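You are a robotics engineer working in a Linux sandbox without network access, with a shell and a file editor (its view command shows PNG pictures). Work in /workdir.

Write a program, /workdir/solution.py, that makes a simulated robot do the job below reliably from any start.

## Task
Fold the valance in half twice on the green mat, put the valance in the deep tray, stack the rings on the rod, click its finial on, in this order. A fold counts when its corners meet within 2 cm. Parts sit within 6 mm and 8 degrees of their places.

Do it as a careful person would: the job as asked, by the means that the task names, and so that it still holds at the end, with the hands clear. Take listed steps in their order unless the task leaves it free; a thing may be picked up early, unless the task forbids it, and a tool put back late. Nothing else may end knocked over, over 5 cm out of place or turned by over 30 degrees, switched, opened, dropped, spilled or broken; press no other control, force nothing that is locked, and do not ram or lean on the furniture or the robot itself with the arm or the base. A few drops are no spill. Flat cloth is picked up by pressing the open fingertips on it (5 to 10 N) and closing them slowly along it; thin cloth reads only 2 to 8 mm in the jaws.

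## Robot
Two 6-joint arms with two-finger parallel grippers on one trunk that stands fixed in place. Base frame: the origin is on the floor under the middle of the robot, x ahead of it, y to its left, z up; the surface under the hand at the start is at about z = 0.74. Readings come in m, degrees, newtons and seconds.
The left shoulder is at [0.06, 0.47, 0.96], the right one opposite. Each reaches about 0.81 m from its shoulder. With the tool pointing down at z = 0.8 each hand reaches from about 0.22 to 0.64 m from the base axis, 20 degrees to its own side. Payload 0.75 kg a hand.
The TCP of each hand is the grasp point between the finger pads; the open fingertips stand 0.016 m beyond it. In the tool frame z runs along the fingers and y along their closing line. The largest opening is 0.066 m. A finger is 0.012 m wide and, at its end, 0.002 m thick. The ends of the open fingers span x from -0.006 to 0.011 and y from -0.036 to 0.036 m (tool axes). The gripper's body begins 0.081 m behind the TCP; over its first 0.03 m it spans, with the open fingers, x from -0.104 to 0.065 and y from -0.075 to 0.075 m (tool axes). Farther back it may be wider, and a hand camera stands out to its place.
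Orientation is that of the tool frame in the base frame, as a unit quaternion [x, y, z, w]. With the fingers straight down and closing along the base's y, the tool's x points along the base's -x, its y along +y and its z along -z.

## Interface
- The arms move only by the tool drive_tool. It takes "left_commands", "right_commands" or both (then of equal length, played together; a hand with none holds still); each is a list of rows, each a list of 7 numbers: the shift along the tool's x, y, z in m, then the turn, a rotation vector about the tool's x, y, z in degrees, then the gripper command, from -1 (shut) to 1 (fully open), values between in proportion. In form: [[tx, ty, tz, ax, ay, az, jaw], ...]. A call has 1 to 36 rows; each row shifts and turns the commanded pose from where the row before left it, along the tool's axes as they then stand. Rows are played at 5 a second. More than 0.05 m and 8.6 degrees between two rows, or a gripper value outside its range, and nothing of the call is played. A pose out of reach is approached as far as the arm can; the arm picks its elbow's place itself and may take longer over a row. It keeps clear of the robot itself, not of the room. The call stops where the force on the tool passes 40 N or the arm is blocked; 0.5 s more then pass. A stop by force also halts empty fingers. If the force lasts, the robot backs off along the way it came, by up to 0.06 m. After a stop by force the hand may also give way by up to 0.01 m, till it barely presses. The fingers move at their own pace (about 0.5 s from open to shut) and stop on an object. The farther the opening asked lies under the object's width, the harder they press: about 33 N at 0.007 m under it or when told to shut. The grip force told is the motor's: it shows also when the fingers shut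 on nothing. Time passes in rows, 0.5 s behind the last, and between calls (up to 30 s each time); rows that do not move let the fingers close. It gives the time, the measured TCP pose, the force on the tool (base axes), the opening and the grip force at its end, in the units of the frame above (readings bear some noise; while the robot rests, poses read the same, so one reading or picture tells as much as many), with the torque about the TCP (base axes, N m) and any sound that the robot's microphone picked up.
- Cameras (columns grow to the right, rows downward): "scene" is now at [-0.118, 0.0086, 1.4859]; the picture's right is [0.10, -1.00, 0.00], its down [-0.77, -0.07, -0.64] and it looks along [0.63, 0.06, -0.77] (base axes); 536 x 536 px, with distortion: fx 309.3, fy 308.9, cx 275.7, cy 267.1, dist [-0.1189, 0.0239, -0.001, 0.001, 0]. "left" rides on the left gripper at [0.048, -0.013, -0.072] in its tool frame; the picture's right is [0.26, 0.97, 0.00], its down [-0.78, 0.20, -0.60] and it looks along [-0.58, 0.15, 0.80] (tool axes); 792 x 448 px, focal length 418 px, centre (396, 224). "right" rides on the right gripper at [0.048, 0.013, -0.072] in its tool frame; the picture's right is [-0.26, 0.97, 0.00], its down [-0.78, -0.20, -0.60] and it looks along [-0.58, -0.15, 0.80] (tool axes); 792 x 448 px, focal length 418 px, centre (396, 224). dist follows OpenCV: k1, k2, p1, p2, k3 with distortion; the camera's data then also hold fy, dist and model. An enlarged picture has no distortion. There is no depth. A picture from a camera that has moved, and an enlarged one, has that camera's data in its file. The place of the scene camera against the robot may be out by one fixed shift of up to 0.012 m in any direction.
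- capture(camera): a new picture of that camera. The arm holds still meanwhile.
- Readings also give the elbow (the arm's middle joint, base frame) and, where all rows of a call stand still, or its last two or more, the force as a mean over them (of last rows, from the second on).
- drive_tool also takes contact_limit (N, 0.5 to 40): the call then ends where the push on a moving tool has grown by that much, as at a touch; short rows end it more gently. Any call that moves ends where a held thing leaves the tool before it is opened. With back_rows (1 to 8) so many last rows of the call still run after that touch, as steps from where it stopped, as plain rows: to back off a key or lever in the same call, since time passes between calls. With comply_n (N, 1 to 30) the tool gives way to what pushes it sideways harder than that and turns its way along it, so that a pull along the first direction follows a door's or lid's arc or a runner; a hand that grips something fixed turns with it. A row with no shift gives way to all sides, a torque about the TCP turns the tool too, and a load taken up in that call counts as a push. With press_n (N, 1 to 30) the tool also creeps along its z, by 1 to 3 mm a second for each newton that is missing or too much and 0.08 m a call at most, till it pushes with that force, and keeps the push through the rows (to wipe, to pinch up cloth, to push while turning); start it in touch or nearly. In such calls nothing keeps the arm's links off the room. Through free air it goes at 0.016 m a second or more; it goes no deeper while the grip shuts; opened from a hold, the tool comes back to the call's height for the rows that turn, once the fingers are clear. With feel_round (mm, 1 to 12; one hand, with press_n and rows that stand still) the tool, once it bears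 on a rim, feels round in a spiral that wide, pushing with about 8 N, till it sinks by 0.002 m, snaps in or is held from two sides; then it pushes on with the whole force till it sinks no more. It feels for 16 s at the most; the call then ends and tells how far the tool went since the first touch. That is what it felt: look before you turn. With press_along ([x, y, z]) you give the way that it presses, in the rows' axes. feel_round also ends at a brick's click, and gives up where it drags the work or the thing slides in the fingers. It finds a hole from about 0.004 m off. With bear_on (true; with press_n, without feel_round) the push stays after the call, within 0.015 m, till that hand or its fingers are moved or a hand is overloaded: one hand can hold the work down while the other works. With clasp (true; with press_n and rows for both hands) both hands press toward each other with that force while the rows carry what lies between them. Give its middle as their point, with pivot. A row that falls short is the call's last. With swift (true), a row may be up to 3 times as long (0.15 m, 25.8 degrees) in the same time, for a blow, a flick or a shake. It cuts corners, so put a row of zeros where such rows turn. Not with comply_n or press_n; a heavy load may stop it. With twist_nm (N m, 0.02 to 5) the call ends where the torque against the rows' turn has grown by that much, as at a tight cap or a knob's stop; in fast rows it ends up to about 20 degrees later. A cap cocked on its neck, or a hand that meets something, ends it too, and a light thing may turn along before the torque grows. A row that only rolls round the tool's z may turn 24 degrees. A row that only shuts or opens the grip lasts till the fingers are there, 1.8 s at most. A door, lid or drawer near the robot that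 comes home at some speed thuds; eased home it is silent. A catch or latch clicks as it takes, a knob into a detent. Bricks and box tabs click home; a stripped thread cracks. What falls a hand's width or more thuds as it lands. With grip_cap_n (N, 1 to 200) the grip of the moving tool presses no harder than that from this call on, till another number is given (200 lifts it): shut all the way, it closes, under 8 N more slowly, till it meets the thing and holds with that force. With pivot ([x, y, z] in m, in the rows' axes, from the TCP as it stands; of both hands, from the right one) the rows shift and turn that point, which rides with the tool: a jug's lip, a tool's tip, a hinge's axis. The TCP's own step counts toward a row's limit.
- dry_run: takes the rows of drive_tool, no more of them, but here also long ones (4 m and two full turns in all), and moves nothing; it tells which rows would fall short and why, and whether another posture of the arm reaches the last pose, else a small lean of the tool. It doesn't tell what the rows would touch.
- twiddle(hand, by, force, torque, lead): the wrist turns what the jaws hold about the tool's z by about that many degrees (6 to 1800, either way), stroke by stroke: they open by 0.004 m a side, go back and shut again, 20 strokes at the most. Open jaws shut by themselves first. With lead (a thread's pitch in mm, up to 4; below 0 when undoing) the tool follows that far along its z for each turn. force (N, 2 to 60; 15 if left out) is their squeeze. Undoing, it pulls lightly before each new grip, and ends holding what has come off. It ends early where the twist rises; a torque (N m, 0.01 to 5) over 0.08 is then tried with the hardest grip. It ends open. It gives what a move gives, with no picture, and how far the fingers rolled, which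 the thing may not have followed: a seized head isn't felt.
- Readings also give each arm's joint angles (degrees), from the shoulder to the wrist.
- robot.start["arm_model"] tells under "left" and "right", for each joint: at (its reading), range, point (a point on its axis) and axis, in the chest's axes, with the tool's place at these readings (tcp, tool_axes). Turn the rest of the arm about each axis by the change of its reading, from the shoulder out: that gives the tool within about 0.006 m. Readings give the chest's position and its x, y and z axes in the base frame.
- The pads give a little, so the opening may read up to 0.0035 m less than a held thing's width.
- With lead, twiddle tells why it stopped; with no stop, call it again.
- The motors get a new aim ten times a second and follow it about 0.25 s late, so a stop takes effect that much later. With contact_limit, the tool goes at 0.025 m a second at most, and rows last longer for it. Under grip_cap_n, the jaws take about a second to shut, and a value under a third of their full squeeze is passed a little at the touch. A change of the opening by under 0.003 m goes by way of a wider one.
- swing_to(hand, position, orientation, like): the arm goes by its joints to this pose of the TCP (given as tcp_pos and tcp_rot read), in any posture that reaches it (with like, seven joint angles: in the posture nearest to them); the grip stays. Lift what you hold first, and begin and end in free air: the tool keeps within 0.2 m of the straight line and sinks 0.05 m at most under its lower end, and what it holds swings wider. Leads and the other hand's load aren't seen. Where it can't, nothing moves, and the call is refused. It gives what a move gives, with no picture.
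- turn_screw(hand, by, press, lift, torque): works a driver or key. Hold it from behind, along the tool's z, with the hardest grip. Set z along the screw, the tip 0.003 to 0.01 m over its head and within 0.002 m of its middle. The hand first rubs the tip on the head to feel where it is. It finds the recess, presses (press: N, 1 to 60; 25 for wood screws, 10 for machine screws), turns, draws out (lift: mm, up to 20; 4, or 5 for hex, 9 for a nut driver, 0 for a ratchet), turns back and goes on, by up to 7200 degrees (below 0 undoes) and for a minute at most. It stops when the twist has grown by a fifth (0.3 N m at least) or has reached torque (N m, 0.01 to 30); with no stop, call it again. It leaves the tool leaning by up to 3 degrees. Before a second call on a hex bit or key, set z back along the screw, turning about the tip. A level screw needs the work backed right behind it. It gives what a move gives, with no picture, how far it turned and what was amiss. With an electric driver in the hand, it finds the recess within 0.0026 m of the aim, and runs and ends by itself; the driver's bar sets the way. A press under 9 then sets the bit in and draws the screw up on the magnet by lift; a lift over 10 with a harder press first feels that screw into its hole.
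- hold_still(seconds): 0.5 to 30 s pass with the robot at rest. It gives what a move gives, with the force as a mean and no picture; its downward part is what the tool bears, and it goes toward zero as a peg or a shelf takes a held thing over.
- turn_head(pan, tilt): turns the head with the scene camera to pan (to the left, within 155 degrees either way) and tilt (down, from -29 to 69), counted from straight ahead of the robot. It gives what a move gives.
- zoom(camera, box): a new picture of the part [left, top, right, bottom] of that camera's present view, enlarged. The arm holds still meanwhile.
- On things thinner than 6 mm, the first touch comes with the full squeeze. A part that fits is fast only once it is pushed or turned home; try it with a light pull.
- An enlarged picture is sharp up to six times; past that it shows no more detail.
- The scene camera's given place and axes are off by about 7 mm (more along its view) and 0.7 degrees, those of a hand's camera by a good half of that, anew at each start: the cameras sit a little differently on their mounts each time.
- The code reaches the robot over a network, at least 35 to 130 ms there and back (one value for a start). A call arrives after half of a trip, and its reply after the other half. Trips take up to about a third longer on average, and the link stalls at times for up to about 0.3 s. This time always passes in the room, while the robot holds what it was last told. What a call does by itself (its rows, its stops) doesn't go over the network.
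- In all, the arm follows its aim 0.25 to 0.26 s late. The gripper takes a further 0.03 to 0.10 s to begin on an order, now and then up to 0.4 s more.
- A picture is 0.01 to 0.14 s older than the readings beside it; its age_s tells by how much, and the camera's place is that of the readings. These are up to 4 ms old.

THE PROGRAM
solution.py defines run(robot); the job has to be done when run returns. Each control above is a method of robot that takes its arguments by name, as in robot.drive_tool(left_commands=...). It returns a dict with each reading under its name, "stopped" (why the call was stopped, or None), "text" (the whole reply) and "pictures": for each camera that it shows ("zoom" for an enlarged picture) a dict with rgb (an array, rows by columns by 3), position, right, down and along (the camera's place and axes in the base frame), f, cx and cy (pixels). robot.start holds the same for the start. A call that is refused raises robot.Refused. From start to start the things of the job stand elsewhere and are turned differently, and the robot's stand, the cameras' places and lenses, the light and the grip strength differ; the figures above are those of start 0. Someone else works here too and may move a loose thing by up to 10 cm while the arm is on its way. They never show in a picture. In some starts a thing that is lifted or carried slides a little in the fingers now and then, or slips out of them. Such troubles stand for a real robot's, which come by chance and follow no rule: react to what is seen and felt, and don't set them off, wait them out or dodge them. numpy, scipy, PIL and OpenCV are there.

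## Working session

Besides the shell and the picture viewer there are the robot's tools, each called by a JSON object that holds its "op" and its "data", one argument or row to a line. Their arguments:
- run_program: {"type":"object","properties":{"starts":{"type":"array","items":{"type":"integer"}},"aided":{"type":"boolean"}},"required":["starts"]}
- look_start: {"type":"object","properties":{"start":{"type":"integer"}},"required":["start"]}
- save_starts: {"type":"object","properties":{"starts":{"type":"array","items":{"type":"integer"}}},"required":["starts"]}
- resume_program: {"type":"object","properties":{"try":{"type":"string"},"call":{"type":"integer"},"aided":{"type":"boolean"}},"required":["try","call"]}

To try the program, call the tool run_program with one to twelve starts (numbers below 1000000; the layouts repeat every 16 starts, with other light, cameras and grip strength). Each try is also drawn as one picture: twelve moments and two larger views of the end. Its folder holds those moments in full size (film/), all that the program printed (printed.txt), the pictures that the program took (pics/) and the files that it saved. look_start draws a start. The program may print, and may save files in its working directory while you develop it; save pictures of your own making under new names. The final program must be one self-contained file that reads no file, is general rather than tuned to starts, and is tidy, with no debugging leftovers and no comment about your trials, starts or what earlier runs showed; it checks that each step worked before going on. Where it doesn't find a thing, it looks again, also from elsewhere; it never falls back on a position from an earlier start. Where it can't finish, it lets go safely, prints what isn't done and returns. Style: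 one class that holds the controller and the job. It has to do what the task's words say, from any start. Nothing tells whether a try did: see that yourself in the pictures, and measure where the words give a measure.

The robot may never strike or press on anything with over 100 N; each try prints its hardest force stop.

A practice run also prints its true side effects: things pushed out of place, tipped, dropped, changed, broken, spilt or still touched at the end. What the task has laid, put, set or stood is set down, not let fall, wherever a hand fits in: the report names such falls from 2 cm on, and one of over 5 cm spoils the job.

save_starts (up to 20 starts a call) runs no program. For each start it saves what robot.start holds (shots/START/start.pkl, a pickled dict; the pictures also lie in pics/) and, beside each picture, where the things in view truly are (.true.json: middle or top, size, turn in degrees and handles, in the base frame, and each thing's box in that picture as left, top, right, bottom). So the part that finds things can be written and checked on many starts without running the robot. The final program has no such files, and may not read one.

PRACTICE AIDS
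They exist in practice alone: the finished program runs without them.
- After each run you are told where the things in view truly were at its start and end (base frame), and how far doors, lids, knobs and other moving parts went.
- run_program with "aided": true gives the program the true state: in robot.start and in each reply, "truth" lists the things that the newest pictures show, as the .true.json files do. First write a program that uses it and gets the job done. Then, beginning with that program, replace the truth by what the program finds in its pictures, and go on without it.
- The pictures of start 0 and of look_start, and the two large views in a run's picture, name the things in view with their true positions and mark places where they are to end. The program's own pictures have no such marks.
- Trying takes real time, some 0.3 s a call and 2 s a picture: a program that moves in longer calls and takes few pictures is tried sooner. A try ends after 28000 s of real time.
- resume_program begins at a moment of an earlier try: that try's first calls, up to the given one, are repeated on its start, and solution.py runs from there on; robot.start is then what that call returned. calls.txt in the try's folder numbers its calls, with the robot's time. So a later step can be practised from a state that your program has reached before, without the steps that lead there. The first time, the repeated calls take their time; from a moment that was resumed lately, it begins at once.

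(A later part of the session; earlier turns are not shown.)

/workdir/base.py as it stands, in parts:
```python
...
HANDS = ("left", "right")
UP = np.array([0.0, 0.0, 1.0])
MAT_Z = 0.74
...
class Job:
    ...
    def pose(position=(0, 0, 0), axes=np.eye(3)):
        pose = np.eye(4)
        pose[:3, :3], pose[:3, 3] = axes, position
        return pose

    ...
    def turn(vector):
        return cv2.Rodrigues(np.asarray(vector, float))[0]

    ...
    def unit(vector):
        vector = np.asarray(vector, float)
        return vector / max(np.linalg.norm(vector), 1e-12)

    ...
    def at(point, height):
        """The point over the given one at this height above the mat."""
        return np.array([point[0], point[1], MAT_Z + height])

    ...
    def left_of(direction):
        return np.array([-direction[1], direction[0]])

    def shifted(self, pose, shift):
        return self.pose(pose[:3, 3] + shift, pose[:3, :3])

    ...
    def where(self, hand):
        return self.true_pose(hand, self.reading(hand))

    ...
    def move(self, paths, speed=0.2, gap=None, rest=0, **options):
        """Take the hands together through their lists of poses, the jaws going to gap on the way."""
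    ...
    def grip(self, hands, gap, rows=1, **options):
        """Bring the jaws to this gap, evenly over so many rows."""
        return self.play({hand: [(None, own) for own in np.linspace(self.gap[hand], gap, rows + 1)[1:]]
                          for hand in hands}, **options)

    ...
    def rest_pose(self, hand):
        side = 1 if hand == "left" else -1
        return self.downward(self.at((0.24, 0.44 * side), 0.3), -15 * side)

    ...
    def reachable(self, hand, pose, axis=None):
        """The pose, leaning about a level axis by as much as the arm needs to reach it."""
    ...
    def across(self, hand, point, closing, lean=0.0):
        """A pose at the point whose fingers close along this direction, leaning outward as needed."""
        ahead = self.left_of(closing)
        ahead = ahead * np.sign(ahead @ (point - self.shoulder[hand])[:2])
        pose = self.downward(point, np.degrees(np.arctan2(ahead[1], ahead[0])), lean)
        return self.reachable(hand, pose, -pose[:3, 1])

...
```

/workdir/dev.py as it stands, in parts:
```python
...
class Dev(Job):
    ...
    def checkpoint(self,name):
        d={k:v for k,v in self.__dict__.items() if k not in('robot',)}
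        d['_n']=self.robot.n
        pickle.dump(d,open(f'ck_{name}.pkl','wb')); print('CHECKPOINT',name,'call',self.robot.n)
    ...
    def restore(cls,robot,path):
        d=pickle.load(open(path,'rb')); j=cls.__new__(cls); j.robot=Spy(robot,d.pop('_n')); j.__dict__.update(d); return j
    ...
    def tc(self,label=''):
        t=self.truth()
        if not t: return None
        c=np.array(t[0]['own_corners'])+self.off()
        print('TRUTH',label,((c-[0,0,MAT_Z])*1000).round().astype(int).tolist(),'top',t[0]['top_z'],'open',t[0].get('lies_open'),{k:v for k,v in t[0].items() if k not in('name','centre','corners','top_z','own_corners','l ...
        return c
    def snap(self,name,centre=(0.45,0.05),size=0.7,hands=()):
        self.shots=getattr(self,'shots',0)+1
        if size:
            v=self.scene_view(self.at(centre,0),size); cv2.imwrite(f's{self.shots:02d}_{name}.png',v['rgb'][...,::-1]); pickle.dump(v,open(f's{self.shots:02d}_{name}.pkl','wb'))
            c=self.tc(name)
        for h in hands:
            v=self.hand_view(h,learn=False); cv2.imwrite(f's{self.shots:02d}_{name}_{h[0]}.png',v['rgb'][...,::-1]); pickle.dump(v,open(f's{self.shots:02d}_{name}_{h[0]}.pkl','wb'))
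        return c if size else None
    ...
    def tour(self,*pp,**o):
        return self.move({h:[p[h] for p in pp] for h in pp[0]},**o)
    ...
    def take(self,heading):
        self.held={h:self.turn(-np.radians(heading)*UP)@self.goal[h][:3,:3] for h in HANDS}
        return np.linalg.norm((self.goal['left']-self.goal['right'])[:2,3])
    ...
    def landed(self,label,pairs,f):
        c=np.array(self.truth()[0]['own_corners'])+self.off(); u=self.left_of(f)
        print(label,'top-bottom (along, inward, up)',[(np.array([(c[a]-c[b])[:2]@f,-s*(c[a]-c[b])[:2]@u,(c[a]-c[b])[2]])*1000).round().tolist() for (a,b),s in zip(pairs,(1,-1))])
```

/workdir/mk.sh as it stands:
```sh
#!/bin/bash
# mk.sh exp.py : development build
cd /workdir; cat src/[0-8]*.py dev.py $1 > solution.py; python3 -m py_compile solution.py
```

View /workdir/start0/pics/000_scene.png

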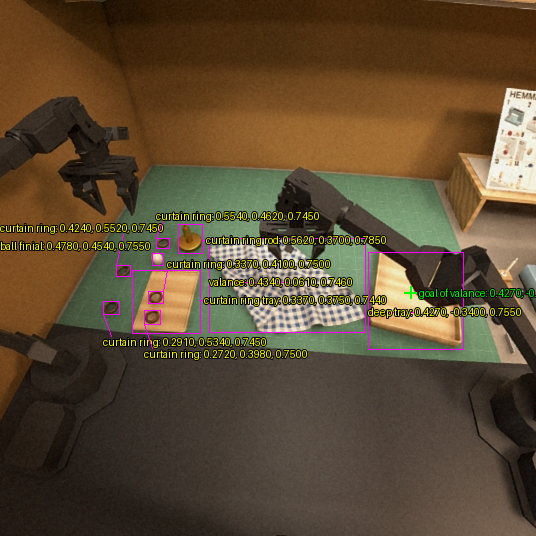

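```bash
cd /workdir && for f in e5.py e6.py e7.py e8.py e9.py e10.py e11.py e12.py; do echo "## $f"; cat $f; done; cat sheet.py; ls runs; ls shots/0 shots/0/pics 2>/dev/null
```

```text
## e5.py
def run(robot):
    j=Dev.restore(robot,'/workdir/runs/007_start0/ck_cal.pkl')
    C,B=np.array([0.423,0.083]),np.array([0.329,-0.189])
    PL=lambda h:j.downward(j.at(C+[0.018,-0.015],h),-90,0)
    PR=lambda h:j.downward(j.at(B+[0.012,0.030],h),10,0)
    j.verbose=False
    j.move({'left':[PL(0.1),PL(0.03)],'right':[PR(0.1),PR(0.03)]},gap=0.036)
    j.verbose=True
    j.move({'left':PL(0.003),'right':PR(-0.002)},speed=0.05)
    j.snap('down',(0.4,0),0,HANDS)
    if not j.grip(HANDS,0.0,6): j.grip(HANDS,0.0,2)
    j.move({'left':PL(0.08),'right':PR(0.08)},speed=0.1)
    j.snap('lift',(0.4,0),0.6,HANDS)
    if min(j.state[h+'_finger_gap'] for h in HANDS)<0.0005: return
    j.tour(j.pair(0.40,0.25,0.28,10,0,0.03,-30))
    j.snap('mid',(0.45,0.05),0.9)
    j.tour(j.pair(0.35,0.5,0.30,20,30,0.03))
    j.snap('hang',(0.6,0.05),1.2,HANDS)
    j.checkpoint('hang')
## e6.py
def run(robot):
    j=Dev.restore(robot,'/workdir/runs/008_start0/ck_hang.pkl')
    j.tour(j.pair(0.22,0.47,0.315,20,10,0.03),j.pair(0.29,0.41,0.315,20,10,0.03),j.pair(0.51,0.215,0.315,20,10,0.03),speed=0.12)
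    c=j.snap('laid',(0.42,0.03),0.7,HANDS)
    j.checkpoint('laid')
    T={'left':c[3][:2]+[0.022,-0.014],'right':c[0][:2]+[0.022,0.014]}
    S={h:j.goal[h][:3,3] for h in HANDS}
    path={h:[] for h in HANDS}
    for h,s in zip(HANDS,(1,-1)):
        for a in np.radians([20,40,60,75,86]):
            p=S[h][:2]+(T[h]-S[h][:2])*np.sin(a)**1.15
            path[h].append(j.downward(j.at(p,0.215*np.cos(a)**1.15+0.008),-90*s,20,s*(10+25*np.sin(a))))
    j.move(path,speed=0.12)
    j.snap('over',(0.38,0.03),0.6,HANDS)
    j.checkpoint('over')
    j.move({h:j.downward(j.at(T[h],0.008),-90*s,20,s*35) for h,s in zip(HANDS,(1,-1))})
    j.tc('down')
    j.grip(HANDS,0.03,3)
    j.snap('open',(0.38,0.03),0,HANDS); j.tc('open')
    j.move({h:j.shifted(j.goal[h],[-0.02,0,0.06]) for h in HANDS},speed=0.1)
    j.snap('up',(0.38,0.03),0.6,HANDS)
    j.verbose=False
    j.move({h:j.rest_pose(h) for h in HANDS})
    j.snap('done',(0.38,0.03),0.5)
    j.checkpoint('fold1')
## e7.py
def run(robot):
    j=Dev.restore(robot,'/workdir/runs/009_start0/ck_laid.pkl')
    j.verbose=False
    j.tour(j.pair(0.57,0.2,0.315,20,20,0.03),j.pair(0.64,0.09,0.315,25,28,0.03),j.pair(0.64,0.03,0.315,25,28,0.03),speed=0.12)
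    j.grip(HANDS,0.04,2)
    j.tour(j.pair(0.6,0.12,0.315,25,28,0.03),{h:j.rest_pose(h) for h in HANDS})
    j.snap('flat',(0.45,0.03),0.7)
    j.checkpoint('flat')
    h='left'
    for yaw,lean,tilt in ((0,0,0),(0,20,0),(0,35,0),(-90,0,0),(-90,20,0),(-90,20,20),(-90,20,35),(-45,0,0),(-45,25,0),(-135,0,0),(-135,25,0),(-170,0,0)):
        out=[]
        for y in (0.2,0.0):
            P=[j.command[h]]+[j.command_for(h,j.downward(j.at((x,y),0.002),yaw,lean,tilt)) for x in np.arange(0.36,0.19,-0.02)]
            t=robot.dry_run(left_commands=[j.row(a,b,0.03) for a,b in zip(P,P[1:])])['text']
            import re
            m=re.search(r'row (\d+)',t)
            out.append((round(0.36-0.02*(int(m.group(1))-1),2),t[m.start():m.start()+70]) if m else 'ok')
        print(yaw,lean,tilt,out)
    print(t)
## e8.py
def run(robot):
    j=Dev.restore(robot,'/workdir/runs/008_start0/ck_hang.pkl')
    j.verbose=False
    j.tour(j.pair(0.27,0.47,0.315,20,10,0.03),j.pair(0.35,0.41,0.315,20,10,0.03),j.pair(0.57,0.215,0.315,20,20,0.03),j.pair(0.63,0.14,0.315,25,28,0.03),j.pair(0.64,0.03,0.315,25,28,0.03),speed=0.15)
    j.grip(HANDS,0.04,2)
    j.tour(j.pair(0.6,0.12,0.315,25,28,0.03),{h:j.downward(j.at((0.28,0.03+0.25*s),0.15)) for h,s in zip(HANDS,(1,-1))})
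    j.snap('flat',(0.45,0.03),0.7)
    j.checkpoint('flat')
    j.ptest('t1',{'left':(0.010,0.023,0,0.036,0.002),'right':(0.02,0.02,45,0.036,0.002)})
    j.ptest('t2',{'left':(0.010,0.012,0,0.036,0.002),'right':(0.019,0.012,90,0.030,0.002)})
    j.ptest('t3',{'left':(0.010,0.016,0,0.026,0.002),'right':(0.009,0.009,45,0.036,0.002)})
## e9.py
def run(robot):
    j=Dev.restore(robot,'/workdir/runs/011_start0/ck_flat.pkl')
    A,D=np.array([0.278,-0.149]),np.array([0.289,0.199])
    u=j.unit(D-A); f=-j.left_of(u); hd=np.degrees(np.arctan2(f[1],f[0]))
    j.pinch({'left':(D,j.unit(f-u)),'right':(A,j.unit(f+u))})
    span=j.take(hd); PP=(('left',3),('right',0)); j.span=span
    y=0.035
    j.tour(j.ends((0.32,y),0,0.08,span,0),j.ends((0.28,y),0,0.3,span+0.004,15))
    j.tour(j.ends((0.255,y),0,0.48,span+0.004,15),speed=0.1,rest=4)
    j.rel('hang',PP); j.tc('hang'); print(j.apart(j.where('left'),j.where('right')),[j.state[h+'_contact_force'] for h in HANDS])
    j.tour(*[j.ends((x,y),0,h,span+0.004,15) for x,h in ((0.28,0.455),(0.40,0.37),(0.60,0.215))],speed=0.12)
    c=j.snap('laid',(0.45,0.03),0.7)
    j.checkpoint('laid')
    L,R=c[2][:2],c[1][:2]; u=j.unit(L-R); f=-j.left_of(u); hd=np.degrees(np.arctan2(f[1],f[0]))
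    T=(L+R)/2+0.018*f
    j.tour(*[j.ends(T+d*f,hd,h,span+0.004,r) for d,h,r in ((0.19,0.16,20),(0.09,0.07,30),(0.03,0.025,30),(0.0,0.015,30))],speed=0.1)
    j.settle(HANDS,0.002,1)
    j.snap('down',(0.38,0.03),0,HANDS); j.rel('down',PP); j.tc('down')
    j.grip(HANDS,0.03,2)
    j.move({h:j.shifted(j.goal[h],-0.07*j.goal[h][:3,2]) for h in HANDS},speed=0.12)
    j.verbose=False
    j.move({h:j.rest_pose(h) for h in HANDS})
    j.snap('done',(0.42,0.03),0.45); j.landed('done',((3,2),(0,1)),f)
    j.checkpoint('fold1')
## e10.py
def run(robot):
    j=Dev.restore(robot,'/workdir/runs/014_start0/ck_fold1.pkl')
    j.verbose=False
    for k in range(2):
        j.state=j.robot.hold_still(seconds=4); j.robot.capture(camera='scene'); j.tc()
    j.snap('l',(0.335,0.2),0.15); j.snap('r',(0.315,-0.12),0.15)
    j.move({'left':j.downward(j.at((0.33,0.27),0.04),-90,0),'right':j.downward(j.at((0.31,-0.18),0.05),90,0)},gap=MAX_GAP)
    j.snap('h',(0,0),0,HANDS)
## e11.py
def run(robot):
    j=Dev.restore(robot,'/workdir/runs/007_start0/ck_cal.pkl')
    j.verbose=False
    C=np.array([0.423,0.083]); h='left'
    for k,(off,yaw,g,z) in enumerate((((0.03,-0.03),-45,0.036,0.003),((0.045,-0.06),-90,0.036,0.001),((0.02,-0.10),0,0.036,-0.002),((0.10,-0.05),-45,0.042,0.002))):
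        P=lambda z:j.reachable(h,j.downward(j.at(C+off,z),yaw,0))
        j.move({h:[P(0.1),P(0.03)]},gap=g); j.move({h:P(z)},speed=0.05)
        s=lambda l:print(k,l,'tip',round((j.where(h)[2,3]-MAT_Z)*1000,1),'Fz',j.state[h+'_contact_force'][2],'gap',j.state[h+'_finger_gap']*1000,j.state[h+'_grasp_force'])
        s('down')
        if not j.grip([h],0.001,6): j.grip([h],0.001,2)
        s('shut'); j.move({h:P(0.09)},speed=0.1); s('lift')
        j.snap(f't{k}',(0.44,0.03),0.5)
        j.move({h:P(0.015)},speed=0.1); j.grip([h],0.04,2); j.move({h:P(0.1)})
    j.move({h:j.rest_pose(h)}); j.snap('end',(0.44,0.03),0.5)
## e12.py
def run(robot):
    j=Dev.restore(robot,'/workdir/runs/011_start0/ck_flat.pkl'); j.verbose=False
    A,D=np.array([0.278,-0.149]),np.array([0.289,0.199]); PP=(('left',3),('right',0))
    s=lambda l:print(l,[(round((j.where(h)[2,3]-MAT_Z)*1000,1),j.state[h+'_contact_force'][2],round(j.state[h+'_finger_gap']*1000,1),j.state[h+'_grasp_force']) for h in HANDS])
    for k,phi in enumerate((45,90,10)):
        u=j.unit(D-A); f=-j.left_of(u); c,sn=np.cos(np.radians(phi)),np.sin(np.radians(phi))
        holds={'left':(D+{45:0*f,90:-0.012*u,10:0.012*f}[phi],sn*f-c*u),'right':(A+{45:0*f,90:0.012*u,10:0.012*f}[phi],sn*f+c*u)}
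        down,shut={}, {}
        for hand,(edge,inward) in holds.items():
            pose=j.across(hand,j.at(edge+(PLEAT-PINCH_GAP/2)*inward,0),inward)
            down[hand]=j.shifted(pose,-PRESS*UP); shut[hand]=j.shifted(down[hand],np.r_[PINCH_GAP/2*inward,0])
        j.move({hand:[j.shifted(pose,height*UP) for height in (0.07,0.03)] for hand,pose in down.items()},gap=PINCH_GAP)
        j.move(down,speed=0.05)
        if not j.shut(shut,0.0022,7): j.shut(shut,0.0022,3)
        s('2.2mm')
        if k: j.grip(HANDS,0.0,3,grip_cap_n=8); s('cap')
        j.move({h:j.shifted(shut[h],np.r_[0.03*f,0.12]) for h in HANDS},speed=0.1,rest=10); s('lift'); j.rel('lift',PP)
        j.move({h:[j.shifted(shut[h],np.r_[0.03*f,0.04]),j.shifted(shut[h],0.012*UP)] for h in HANDS},speed=0.1)
        w={h:j.where(h)[:3,3] for h in HANDS}
        j.let_go({h:-holds[h][1] for h in HANDS})
        j.snap(f't{k}',(0,0),0,HANDS); j.robot.capture(camera='scene'); cc=j.tc()
        print('landed',[(np.array([(cc[i]-w[h])[:2]@f,-sg*(cc[i]-w[h])[:2]@u,cc[i][2]-MAT_Z])*1000).round().tolist() for (h,i),sg in zip(PP,(1,-1))])
        A,D=cc[0][:2],cc[3][:2]
import sys,glob,cv2,numpy as np,os
run=sorted(glob.glob(f'/workdir/runs/{sys.argv[1]}*'))[-1]; pat=sys.argv[2] if len(sys.argv)>2 else 's*.png'; H=int(sys.argv[3]) if len(sys.argv)>3 else 400
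fs=sorted(sum((glob.glob(run+'/'+p) for p in pat.split(',')),[])); rows=[[]]; W=1900
for f in fs:
    im=cv2.imread(f); k=H/im.shape[0]*(1 if im.shape[1]<1.3*im.shape[0] else 0.8); im=cv2.resize(im,None,fx=k,fy=k,interpolation=cv2.INTER_AREA if k<1 else cv2.INTER_CUBIC)
    im=cv2.copyMakeBorder(im,0,max(0,H-im.shape[0]),0,2,0)[:H]
    cv2.putText(im,os.path.basename(f)[:-4],(4,16),0,0.55,(0,255,255),2)
    if sum(x.shape[1] for x in rows[-1])+im.shape[1]>W: rows.append([])
    rows[-1].append(im)
rows=[np.hstack(r) for r in rows]; W=max(r.shape[1] for r in rows)
cv2.imwrite('/workdir/v/t.png',np.vstack([cv2.copyMakeBorder(r,0,0,0,W-r.shape[1],0) for r in rows])); print(run,len(fs))
002_start0
003_start0
003_start9
004_start0
005_start0
006_start21
006_start38
007_start0
008_start0
009_start0
010_start0
011_start0
012_start0
013_start0
014_start0
015_start0
016_start0
017_start0
shots/0:
pics
start.pkl

shots/0/pics:
000_left.json
000_left.png
000_left.true.json
000_right.json
000_right.png
000_right.true.json
000_scene.json
000_scene.png
000_scene.true.json
```

```bash
cd /workdir && cat shots/0/pics/000_scene.true.json | python3 -c "
import json,sys
for t in json.load(sys.stdin) if True else []: print(t)" | head -30; ls runs/007_start0 runs/016_start0 runs/017_start0; cat t_cl.py base.py | head -60; cat tools.py
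```

```text
time_s
things
runs/007_start0:
calls.txt
ck_cal.pkl
film
film.png
pics
printed.txt
s01_start.pkl
s01_start.png
s02_down_l.pkl
s02_down_l.png
s02_down_r.pkl
s02_down_r.png
s03_lift.pkl
s03_lift.png
s03_lift_l.pkl
s03_lift_l.png
s03_lift_r.pkl
s03_lift_r.png
solution.py

runs/016_start0:
calls.txt
film
film.png
pics
printed.txt
s02_t0.pkl
s02_t0.png
s03_t1.pkl
s03_t1.png
s04_t2.pkl
s04_t2.png
s05_t3.pkl
s05_t3.png
s06_end.pkl
s06_end.png
solution.py

runs/017_start0:
calls.txt
film
film.png
pics
printed.txt
s07_t0_l.pkl
s07_t0_l.png
s07_t0_r.pkl
s07_t0_r.png
s08_t1_l.pkl
s08_t1_l.png
s08_t1_r.pkl
s08_t1_r.png
s09_t2_l.pkl
s09_t2_l.png
s09_t2_r.pkl
s09_t2_r.png
solution.py
import sys,glob,pickle,cv2,numpy as np,subprocess
subprocess.run('cat src/[0-8]*.py > base.py',shell=True)
from base import *
j=Job.__new__(Job); ims=[]
for f,c,s in (('007_start0/s01_start',(0.45,0.05),0.7),('011_start0/s06_flat',(0.45,0.03),0.7),('014_start0/s07_laid',(0.45,0.03),0.7),('012_start0/s11_done',(0.42,0.03),0.5)):
    v=pickle.load(open(f'runs/{f}.pkl','rb')); j.scene_view=lambda a,b:v
    k=j.see_cloth(c,s); o=k['outline']
    print(f,[(j.extreme(o,d)*1000).round().astype(int).tolist() for d in ((-1,-1),(-1,1),(1,1),(1,-1))], cv2.contourArea(o.astype(np.float32),True))
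    im=k['rgb'].copy(); im[k['mask']^ndimage.binary_erosion(k['mask'])]=(255,0,0); ims.append(cv2.resize(im,(700,700)))
cv2.imwrite('v/t.png',np.hstack(ims[:2])[...,::-1])
"""Open out and fold a valance, lay it in the deep tray, stack the rings on the rod, click the finial on.

All places are kept in the frame of the cutting mat, whose printed grid serves to correct the
cameras and, through the hand cameras, the arms.  Poses are 4 x 4 matrices; a hand's pose is that
of the point between its fingertips.
"""
import cv2
import numpy as np
from scipy import ndimage
from scipy.optimize import least_squares
from scipy.spatial.transform import Rotation

HANDS = ("left", "right")
UP = np.array([0.0, 0.0, 1.0])
MAT_Z = 0.74
GRID = 0.05
MAX_GAP = 0.066
TIP = np.array([0.003, 0.0, 0.016])   # middle of the fingertips in the tool frame
PLEAT = 0.031                         # length of cloth that a pinch gathers
PINCH_GAP = 0.042
PRESS = 0.002                         # how far below the surface the fingertips are sent, for 5 to 10 N
REACH = 0.578                         # shoulder to wrist, with the elbow still a little bent


class Failed(Exception):
    """A step could not be finished."""


class Job:
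    def __init__(self, robot):
        self.robot = robot
        self.state = robot.start
        self.phase = None                                  # where the grid's lines lie
        self.scene_error = np.eye(4)
        self.scene_known = False
        self.shoulder, self.links = {}, {}
        for hand in HANDS:
            model = robot.start["arm_model"][hand]
            points = np.array([model["point"][i] for i in (1, 3, 5)] + [model["tcp"]])
            self.shoulder[hand] = points[0] + robot.start["chest position"]
            self.links[hand] = np.linalg.norm(np.diff(points, axis=0), axis=1)
        self.errors = {hand: np.zeros(19) for hand in HANDS}
        self.sightings = {hand: [] for hand in HANDS}
        self.tip_pixels = {}
        self.command = {hand: self.reading(hand) for hand in HANDS}
        self.goal = {hand: self.where(hand) for hand in HANDS}
        self.adrift = set(HANDS)                           # hands whose command isn't known exactly
        self.gap = {hand: MAX_GAP for hand in HANDS}

    # ------------------------------------------------------------------ geometry
import numpy as np, cv2, json, pickle, glob
from scipy.spatial.transform import Rotation as Rot
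np.set_printoptions(precision=4, suppress=True, linewidth=160)
def loadpic(path):
    p=json.load(open(path.replace('.png','.json')))
    p={k:(np.array(v) if isinstance(v,list) else v) for k,v in p.items()}
    p['rgb']=cv2.imread(path)[...,::-1].copy()
    return p
def project(p,P):
    d=np.asarray(P,float)-p['position']
    z=d@p['along']; x=d@p['right']/z; y=d@p['down']/z
    if p.get('dist') is not None:
        k1,k2,p1,p2,k3=p['dist']; r=x*x+y*y; g=1+k1*r+k2*r*r+k3*r**3
        x,y=x*g+2*p1*x*y+p2*(r+2*x*x), y*g+p1*(r+2*y*y)+2*p2*x*y
    return np.stack([p['f']*x+p['cx'],p.get('fy',p['f'])*y+p['cy']],-1)
def top(p,x0,x1,y0,y1,res=0.001,z=0.74):
    X,Y=np.meshgrid(np.arange(x1,x0,-res),np.arange(y1,y0,-res),indexing='ij')
    uv=project(p,np.stack([X,Y,0*X+z],-1)).astype(np.float32)-0.5
    return cv2.remap(p['rgb'],uv[...,0],uv[...,1],cv2.INTER_CUBIC)
def save(name,rgb): cv2.imwrite('/workdir/v/'+name+'.png',rgb[...,::-1] if rgb.ndim==3 else rgb)
```

```bash
cd /workdir && python3 -c "
import json
for t in json.load(open('shots/0/pics/000_scene.true.json'))['things']: print(t)" ; python3 t_cl.py
```

```text
{'name': 'valance', 'centre': [0.434, 0.061, 0.746], 'corners': [[0.263, 0.102, 0.751], [0.331, -0.185, 0.745], [0.615, 0.067, 0.745], [0.553, 0.305, 0.742]], 'top_z': 0.766, 'own_corners': [[0.379, 0.039, 0.742], [0.331, -0.185, 0.745], [0.425, 0.087, 0.754], [0.553, 0.305, 0.742]], 'lies_open': 0.6, 'box': [209, 238, 365, 332]}
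{'name': 'green mat', 'top': [0.612, 0.069, 0.74], 'size': [1.218, 0.821], 'yaw': -90.0}
{'name': 'order tray', 'top': [0.427, -0.34, 0.745], 'size': [0.23, 0.29], 'yaw': -102.0}
{'name': 'curtain ring rod', 'centre': [0.562, 0.37, 0.785], 'size': [0.08, 0.08, 0.09], 'yaw': -88.0, 'tilt': 0, 'foot_top_z': [0.74, 0.829], 'box': [178, 224, 202, 253]}
{'name': 'curtain ring', 'centre': [0.291, 0.534, 0.745], 'size': [0.042, 0.042, 0.01], 'yaw': 118.0, 'tilt': 0, 'foot_top_z': [0.74, 0.75], 'box': [103, 301, 119, 314]}
{'name': 'curtain ring', 'centre': [0.272, 0.398, 0.75], 'size': [0.042, 0.042, 0.01], 'yaw': 27.0, 'tilt': 0, 'foot_top_z': [0.745, 0.755], 'box': [144, 310, 160, 324]}
{'name': 'curtain ring', 'centre': [0.337, 0.41, 0.75], 'size': [0.042, 0.042, 0.01], 'yaw': -87.0, 'tilt': 0, 'foot_top_z': [0.745, 0.755], 'box': [148, 291, 163, 303]}
{'name': 'curtain ring', 'centre': [0.424, 0.552, 0.745], 'size': [0.042, 0.042, 0.01], 'yaw': 167.0, 'tilt': 0, 'foot_top_z': [0.74, 0.75], 'box': [116, 265, 130, 276]}
{'name': 'curtain ring', 'centre': [0.554, 0.462, 0.745], 'size': [0.042, 0.042, 0.01], 'yaw': -69.0, 'tilt': 0, 'foot_top_z': [0.74, 0.75], 'box': [156, 238, 169, 248]}
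{'name': 'ball finial', 'centre': [0.478, 0.454, 0.755], 'size': [0.034, 0.034, 0.031], 'yaw': -60.0, 'tilt': 0, 'foot_top_z': [0.74, 0.771], 'box': [152, 253, 163, 265]}
{'name': 'curtain ring tray', 'centre': [0.337, 0.375, 0.744], 'size': [0.15, 0.21, 0.009], 'yaw': -87.0, 'tilt': 0, 'foot_top_z': [0.74, 0.749], 'box': [132, 270, 200, 333]}
{'name': 'deep tray', 'centre': [0.427, -0.34, 0.755], 'size': [0.24, 0.3, 0.03], 'yaw': -102.0, 'tilt': 0, 'foot_top_z': [0.74, 0.77], 'box': [368, 252, 463, 349]}
007_start0/s01_start [[327, -188], [263, 98], [552, 300], [423, -155]] 0.1002685002128455
011_start0/s06_flat [[276, -149], [288, 199], [705, 197], [672, -154]] 0.14368000267067044
014_start0/s07_laid [[307, -128], [312, 217], [901, 259], [889, -192]] 0.2204370014368644
012_start0/s11_done [[332, -111], [314, 220], [540, 249], [556, -117]] 0.08139199915271492
```

View /workdir/v/t.png

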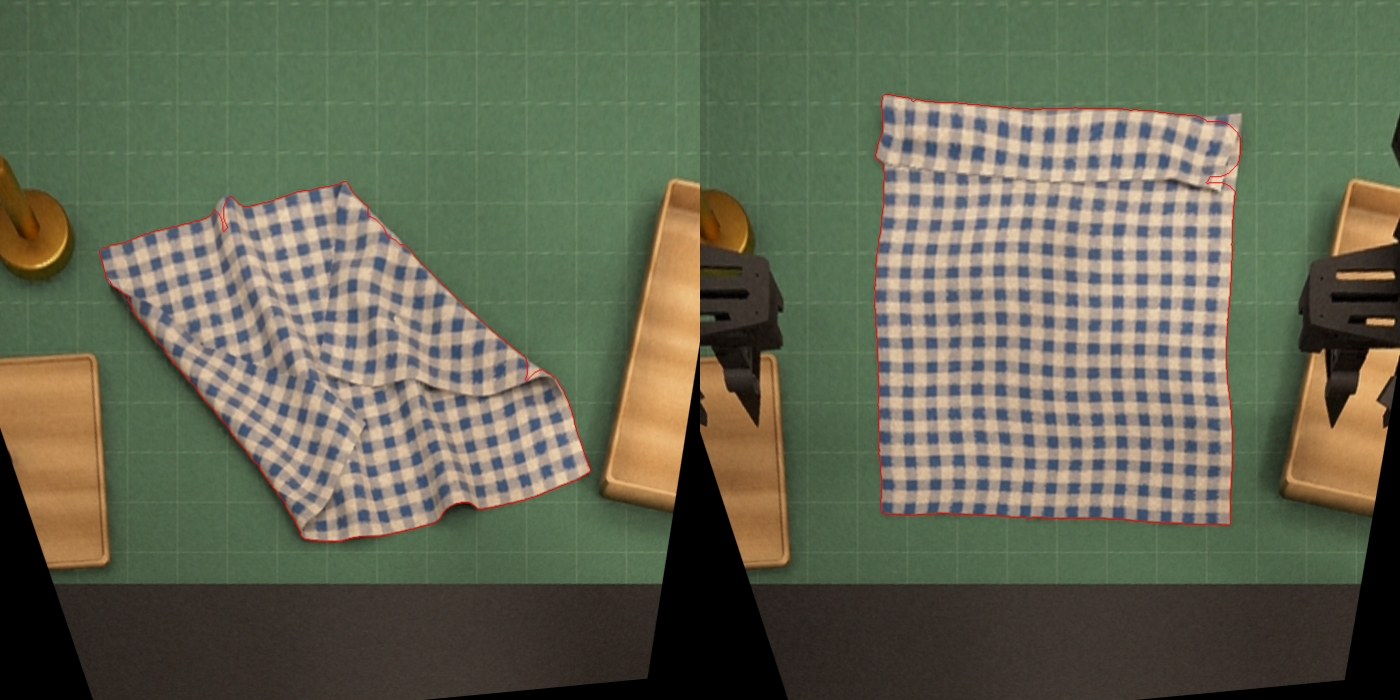

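```bash
cd /workdir && cat >> dev.py <<'EOF'
    def bar(self,mid,heading,h,span,roll=0):
        f=np.array([np.cos(np.radians(heading)),np.sin(np.radians(heading))]); out={}
        for hd,s in zip(HANDS,(1,-1)):
            R=self.turn(np.radians(roll)*np.r_[self.left_of(f),0])@self.turn(np.radians(heading)*UP)@self.held[hd]
            out[hd]=self.reachable(hd,self.pose(self.at(np.array(mid)+s*span/2*self.left_of(f),h),R))
        return out
    def pleat(self,holds,gap=0.04,z=-0.002,lean=0,cap=8):
        P={h:self.across(h,self.at(p,z),c,lean) for h,(p,c) in holds.items()}
        self.move({h:[self.shifted(p,k*UP) for k in (0.09,0.03)] for h,p in P.items()},gap=gap)
        self.move(P,speed=0.05); self.st('down',holds)
        if not self.grip(list(P),0.003,6): self.grip(list(P),0.003,2)
        self.grip(list(P),0.0,3,grip_cap_n=cap); self.st('shut',holds)
    def st(self,l,hands=HANDS):
        print(l,f"#{self.robot.n} t={self.state['t']:.0f}",[(h[0],((self.where(h)[:3,3]-[0,0,MAT_Z])*1000).round().tolist(),self.state[h+'_contact_force'][2],round(self.state[h+'_finger_gap']*1000,1),self.state[h+'_grasp_force']) for h in hands])
EOF
cat > e13.py <<'EOF'
def run(robot):
    j=Dev.restore(robot,'/workdir/runs/011_start0/ck_flat.pkl'); j.verbose=False
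    print(j.links)
    A,D=np.array([0.278,-0.149]),np.array([0.289,0.199])
    u=j.unit(D-A); f=np.array([1.0,-0.005])
    j.pleat({'left':(D+0.243*f-0.016*u,-j.left_of(u)),'right':(A+0.243*f+0.016*u,-j.left_of(u))})
    span=j.take(-1.8)+0.002; y=0.03
    j.tour(j.bar((0.5,y),0,0.10,span),j.bar((0.45,y),0,0.28,span),speed=0.15)
    j.st('lift'); j.snap('lift',(0.55,0.03),0.8)
    j.tour(j.bar((0.24,y),0,0.27,span),speed=0.15,rest=4)
    j.snap('hang',(0.35,0.03),0.8)
    j.checkpoint('hang')
    j.tour(j.bar((0.27,y),0,0.24,span),j.bar((0.38,y),0,0.15,span),j.bar((0.48,y),0,0.05,span),j.bar((0.51,y),0,0.012,span),speed=0.12)
    j.st('laid'); j.snap('laid',(0.4,0.03),0.6)
    j.grip(HANDS,0.024,2)
    j.tour(j.bar((0.545,y),0,0.02,span),j.bar((0.545,y),0,0.1,span),speed=0.1)
    j.move({h:j.rest_pose(h) for h in HANDS})
    j.snap('done',(0.42,0.03),0.5); j.landed('done',((3,2),(0,1)),f)
    j.checkpoint('fold1')
EOF
./mk.sh e13.py
```

```text
(no output)
```

{"op": "resume_program", "data": {
  "try": "011_start0",
  "call": 40,
  "aided": true
}}

```text
start 0: the program ran to its end; ended at 73 s after 14 calls; force stops 0; side effects: none; picture: runs/018_start0/film.png
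truly, at the start (base frame, m): valance middle [0.434, 0.061, 0.746], its own corners [[0.379, 0.039, 0.742], [0.331, -0.185, 0.745], [0.425, 0.087, 0.754], [0.553, 0.305, 0.742]], 60% lying open; green mat top [0.612, 0.069, 0.74], turned -90.0 degrees; order tray top [0.427, -0.34, 0.745], turned -102.0 degrees; curtain ring rod middle [0.562, 0.37, 0.785], turned -88.0 degrees; curtain ring middle [0.291, 0.534, 0.745], turned 118.0 degrees; curtain ring middle [0.272, 0.398, 0.75], turned 27.0 degrees; curtain ring middle [0.337, 0.41, 0.75], turned -87.0 degrees; curtain ring middle [0.424, 0.552, 0.745], turned 167.0 degrees; curtain ring middle [0.554, 0.462, 0.745], turned -69.0 degrees; ball finial middle [0.478, 0.454, 0.755], turned -60.0 degrees; curtain ring tray middle [0.337, 0.375, 0.744], turned -87.0 degrees; deep tray middle [0.427, -0.34, 0.755], turned -102.0 degrees
truly, at the end (base frame, m): valance middle [0.412, 0.035, 0.743], its own corners [[0.287, -0.154, 0.741], [0.302, -0.118, 0.741], [0.332, 0.209, 0.741], [0.287, 0.197, 0.742]], 53% lying open; green mat top [0.612, 0.069, 0.74], turned -90.0 degrees; order tray top [0.427, -0.34, 0.745], turned -102.0 degrees; curtain ring rod middle [0.562, 0.37, 0.785], turned -88.0 degrees; curtain ring middle [0.291, 0.534, 0.745], turned 118.0 degrees; curtain ring middle [0.272, 0.398, 0.75], turned 27.0 degrees; curtain ring middle [0.337, 0.41, 0.75], turned -87.0 degrees; curtain ring middle [0.424, 0.552, 0.745], turned 167.0 degrees; curtain ring middle [0.554, 0.462, 0.745], turned -69.0 degrees; ball finial middle [0.478, 0.454, 0.755], turned -60.0 degrees; curtain ring tray middle [0.337, 0.375, 0.744], turned -87.0 degrees; hem guide middle [0.275, -0.614, 0.748], turned -90.0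 degrees; bobbin case middle [0.35, -0.57, 0.747], turned -90.0 degrees; deep tray middle [0.427, -0.34, 0.755], turned -102.0 degrees; wound bobbin middle [0.35, -0.64, 0.746], turned -90.0 degrees; bobbin cover middle [0.445, -0.575, 0.758], turned -90.0 degrees
{'left': array([0.3, 0.3, 0.2]), 'right': array([0.3, 0.3, 0.2])}
down #42 t=47 [('l', [533.0, 180.0, 1.0], 2.2, 39.7, 0.0), ('r', [522.0, -131.0, 1.0], 4.6, 40.0, 0.3)]
shut #44 t=52 [('l', [535.0, 180.0, 1.0], 2.5, 2.4, 8.4), ('r', [521.0, -131.0, 0.0], 3.4, 2.4, 7.8)]
lift #45 t=54 [('l', [450.0, 187.0, 283.0], -1.0, 2.2, 8.1), ('r', [448.0, -128.0, 281.0], -0.1, 2.4, 7.9)]
TRUTH lift [[445, -157, 57], [452, -121, 60], [459, 227, 94], [436, 193, 54]] top 1.037 open 0.09 
TRUTH hang [[230, -157, 47], [239, -122, 50], [252, 228, 83], [228, 192, 44]] top 1.027 open 0.09 
CHECKPOINT hang call 48
laid #49 t=62 [('l', [509.0, 186.0, 12.0], 1.0, 2.4, 8.7), ('r', [509.0, -126.0, 13.0], 0.3, 2.4, 8.3)]
TRUTH laid [[285, -158, 1], [300, -122, 1], [330, 206, 1], [285, 193, 2]] top 0.767 open 0.52 
TRUTH done [[285, -158, 1], [300, -122, 1], [330, 205, 1], [285, 193, 2]] top 0.763 open 0.53 
done top-bottom (along, inward, up) [[-45.0, 12.0, 1.0], [-15.0, -36.0, 0.0]]
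CHECKPOINT fold1 call 54
```

```bash
cd /workdir && python3 sheet.py 018 's*.png' 620
```

```text
/workdir/runs/018_start0 4
```

View /workdir/v/t.png

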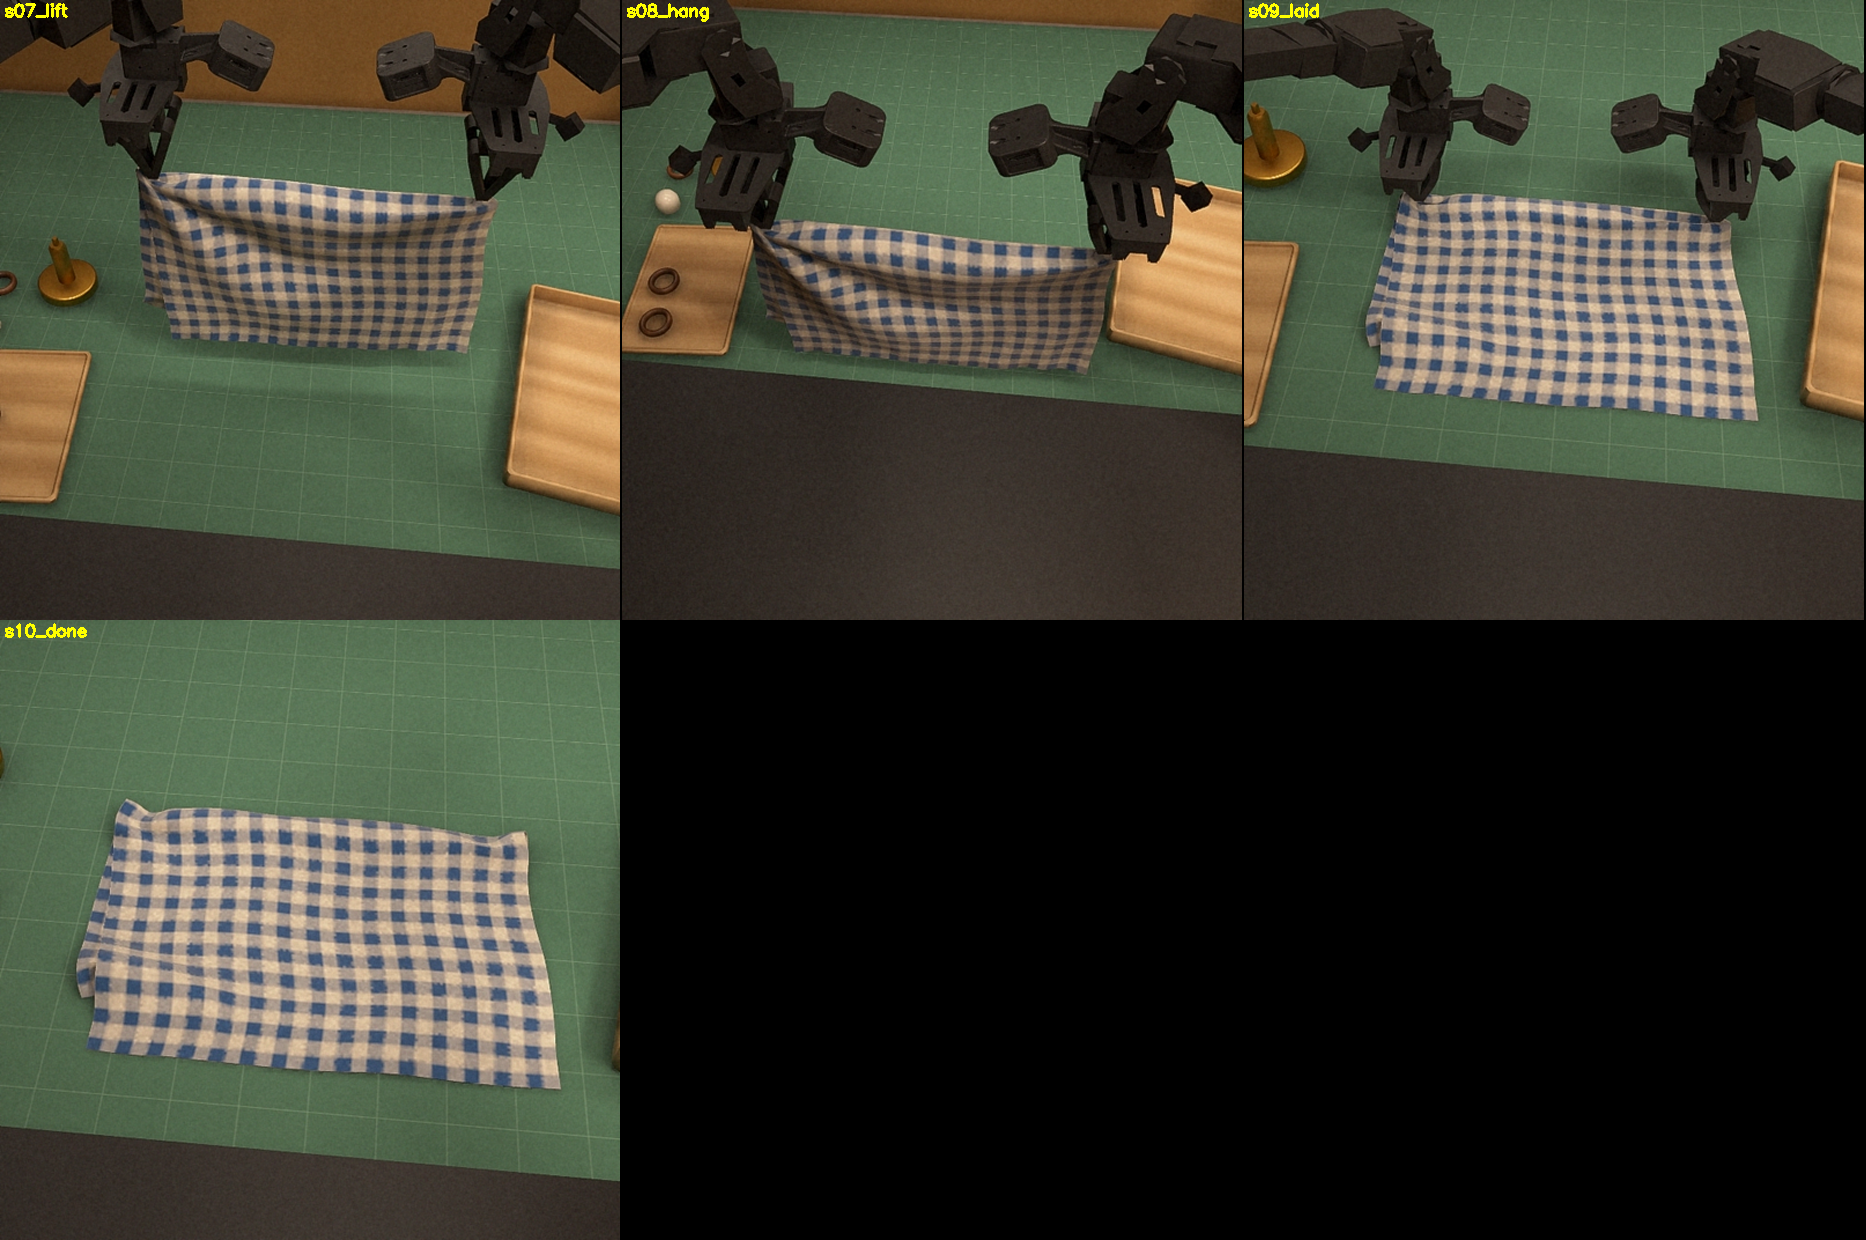

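```bash
cd /workdir && cat > e14.py <<'EOF'
def run(robot):
    j=Dev.restore(robot,'/workdir/runs/018_start0/ck_hang.pkl'); j.verbose=False
    span=np.linalg.norm((j.goal['left']-j.goal['right'])[:2,3]); y=0.03
    def s(l):
        j.robot.capture(camera='scene'); j.tc(l); print('   ',[((j.where(h)[:3,3]-[0,0,MAT_Z])*1000).round().tolist() for h in HANDS],[j.state[h+'_contact_force'] for h in HANDS])
    j.tour(j.bar((0.4,y),0,0.3,span),rest=6); s('0')
    for d in (0.005,0.01,0.015):
        j.tour(j.bar((0.4,y),0,0.3,span+d),rest=5); s(d)
    j.snap('taut',(0.5,0.03),0.8,HANDS)
    j.tour(*[j.bar((0.4+0.02*k,y),0,0.3+0.01*k,span+0.01) for k in (1,-1,1,-1,1,-1,0)],speed=0.25,rest=8); s('shaken')
    j.tour(j.bar((0.4,y),0,0.3,span-0.01),rest=6); s('slack')
    j.tour(j.bar((0.4,y),40,0.3,span),rest=6); j.snap('t40',(0.5,0.03),0.8)
    j.tour(j.bar((0.4,y),-40,0.3,span),rest=6); j.snap('t-40',(0.5,0.03),0.8)
EOF
./mk.sh e14.py
```

```text
(no output)
```

{"op": "resume_program", "data": {
  "try": "018_start0",
  "call": 48,
  "aided": true
}}

```text
start 0: the program ran to its end; ended at 79 s after 19 calls; force stops 0; side effects: cafe curtain is still touched; picture: runs/019_start0/film.png
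truly, at the start (base frame, m): valance middle [0.434, 0.061, 0.746], its own corners [[0.379, 0.039, 0.742], [0.331, -0.185, 0.745], [0.425, 0.087, 0.754], [0.553, 0.305, 0.742]], 60% lying open; green mat top [0.612, 0.069, 0.74], turned -90.0 degrees; order tray top [0.427, -0.34, 0.745], turned -102.0 degrees; curtain ring rod middle [0.562, 0.37, 0.785], turned -88.0 degrees; curtain ring middle [0.291, 0.534, 0.745], turned 118.0 degrees; curtain ring middle [0.272, 0.398, 0.75], turned 27.0 degrees; curtain ring middle [0.337, 0.41, 0.75], turned -87.0 degrees; curtain ring middle [0.424, 0.552, 0.745], turned 167.0 degrees; curtain ring middle [0.554, 0.462, 0.745], turned -69.0 degrees; ball finial middle [0.478, 0.454, 0.755], turned -60.0 degrees; curtain ring tray middle [0.337, 0.375, 0.744], turned -87.0 degrees; deep tray middle [0.427, -0.34, 0.755], turned -102.0 degrees
truly, at the end (base frame, m): valance middle [0.402, 0.035, 0.934], its own corners [[0.276, -0.106, 0.816], [0.308, -0.086, 0.82], [0.536, 0.179, 0.856], [0.497, 0.164, 0.812]], 10% lying open; green mat top [0.612, 0.069, 0.74], turned -90.0 degrees; order tray top [0.427, -0.34, 0.745], turned -102.0 degrees; curtain ring rod middle [0.562, 0.37, 0.785], turned -88.0 degrees; curtain ring middle [0.291, 0.534, 0.745], turned 118.0 degrees; curtain ring middle [0.272, 0.398, 0.75], turned 27.0 degrees; curtain ring middle [0.337, 0.41, 0.75], turned -87.0 degrees; curtain ring middle [0.424, 0.552, 0.745], turned 167.0 degrees; curtain ring middle [0.554, 0.462, 0.745], turned -69.0 degrees; ball finial middle [0.478, 0.454, 0.755], turned -60.0 degrees; curtain ring tray middle [0.337, 0.375, 0.744], turned -87.0 degrees; deep tray middle [0.427, -0.34, 0.755], turned -102.0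 degrees
TRUTH 0 [[401, -155, 77], [410, -120, 80], [422, 229, 113], [399, 194, 73]] top 1.056 open 0.1 
    [[400.0, 189.0, 302.0], [399.0, -125.0, 301.0]] [[-0.9, 0.5, -1.4], [-3.0, -1.5, -2.1]]
TRUTH 0.005 [[396, -155, 77], [406, -120, 79], [418, 229, 112], [395, 194, 72]] top 1.055 open 0.09 
    [[398.0, 190.0, 301.0], [397.0, -127.0, 300.0]] [[-0.1, -1.2, 0.7], [2.1, 3.4, 0.8]]
TRUTH 0.01 [[392, -156, 77], [402, -121, 80], [413, 228, 111], [392, 192, 71]] top 1.055 open 0.09 
    [[399.0, 190.0, 300.0], [398.0, -130.0, 301.0]] [[2.2, -3.6, 0.1], [2.8, 4.9, 0.9]]
TRUTH 0.015 [[393, -156, 77], [402, -121, 82], [414, 228, 111], [394, 192, 72]] top 1.055 open 0.08 
    [[397.0, 191.0, 300.0], [397.0, -131.0, 301.0]] [[3.1, -4.6, 1.0], [2.0, 4.5, 1.5]]
TRUTH taut [[393, -156, 77], [402, -121, 82], [414, 228, 111], [394, 192, 72]] top 1.055 open 0.08 
TRUTH shaken [[388, -156, 79], [399, -121, 81], [417, 228, 111], [394, 192, 72]] top 1.055 open 0.09 
    [[400.0, 192.0, 300.0], [396.0, -129.0, 302.0]] [[-1.7, 0.5, -2.0], [-2.2, -0.5, -1.2]]
TRUTH slack [[401, -159, 77], [414, -122, 79], [426, 226, 112], [398, 190, 71]] top 1.055 open 0.11 
    [[401.0, 182.0, 301.0], [399.0, -124.0, 301.0]] [[-1.5, 1.7, -1.4], [-2.6, -2.8, -0.9]]
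TRUTH t40 [[514, -119, 81], [504, -84, 83], [290, 193, 112], [296, 152, 72]] top 1.056 open 0.1 
TRUTH t-40 [[276, -111, 76], [307, -90, 80], [534, 175, 116], [495, 160, 72]] top 1.055 open 0.1
```

```bash
cd /workdir && python3 sheet.py 019 's*.png' 560
```

```text
/workdir/runs/019_start0 5
```

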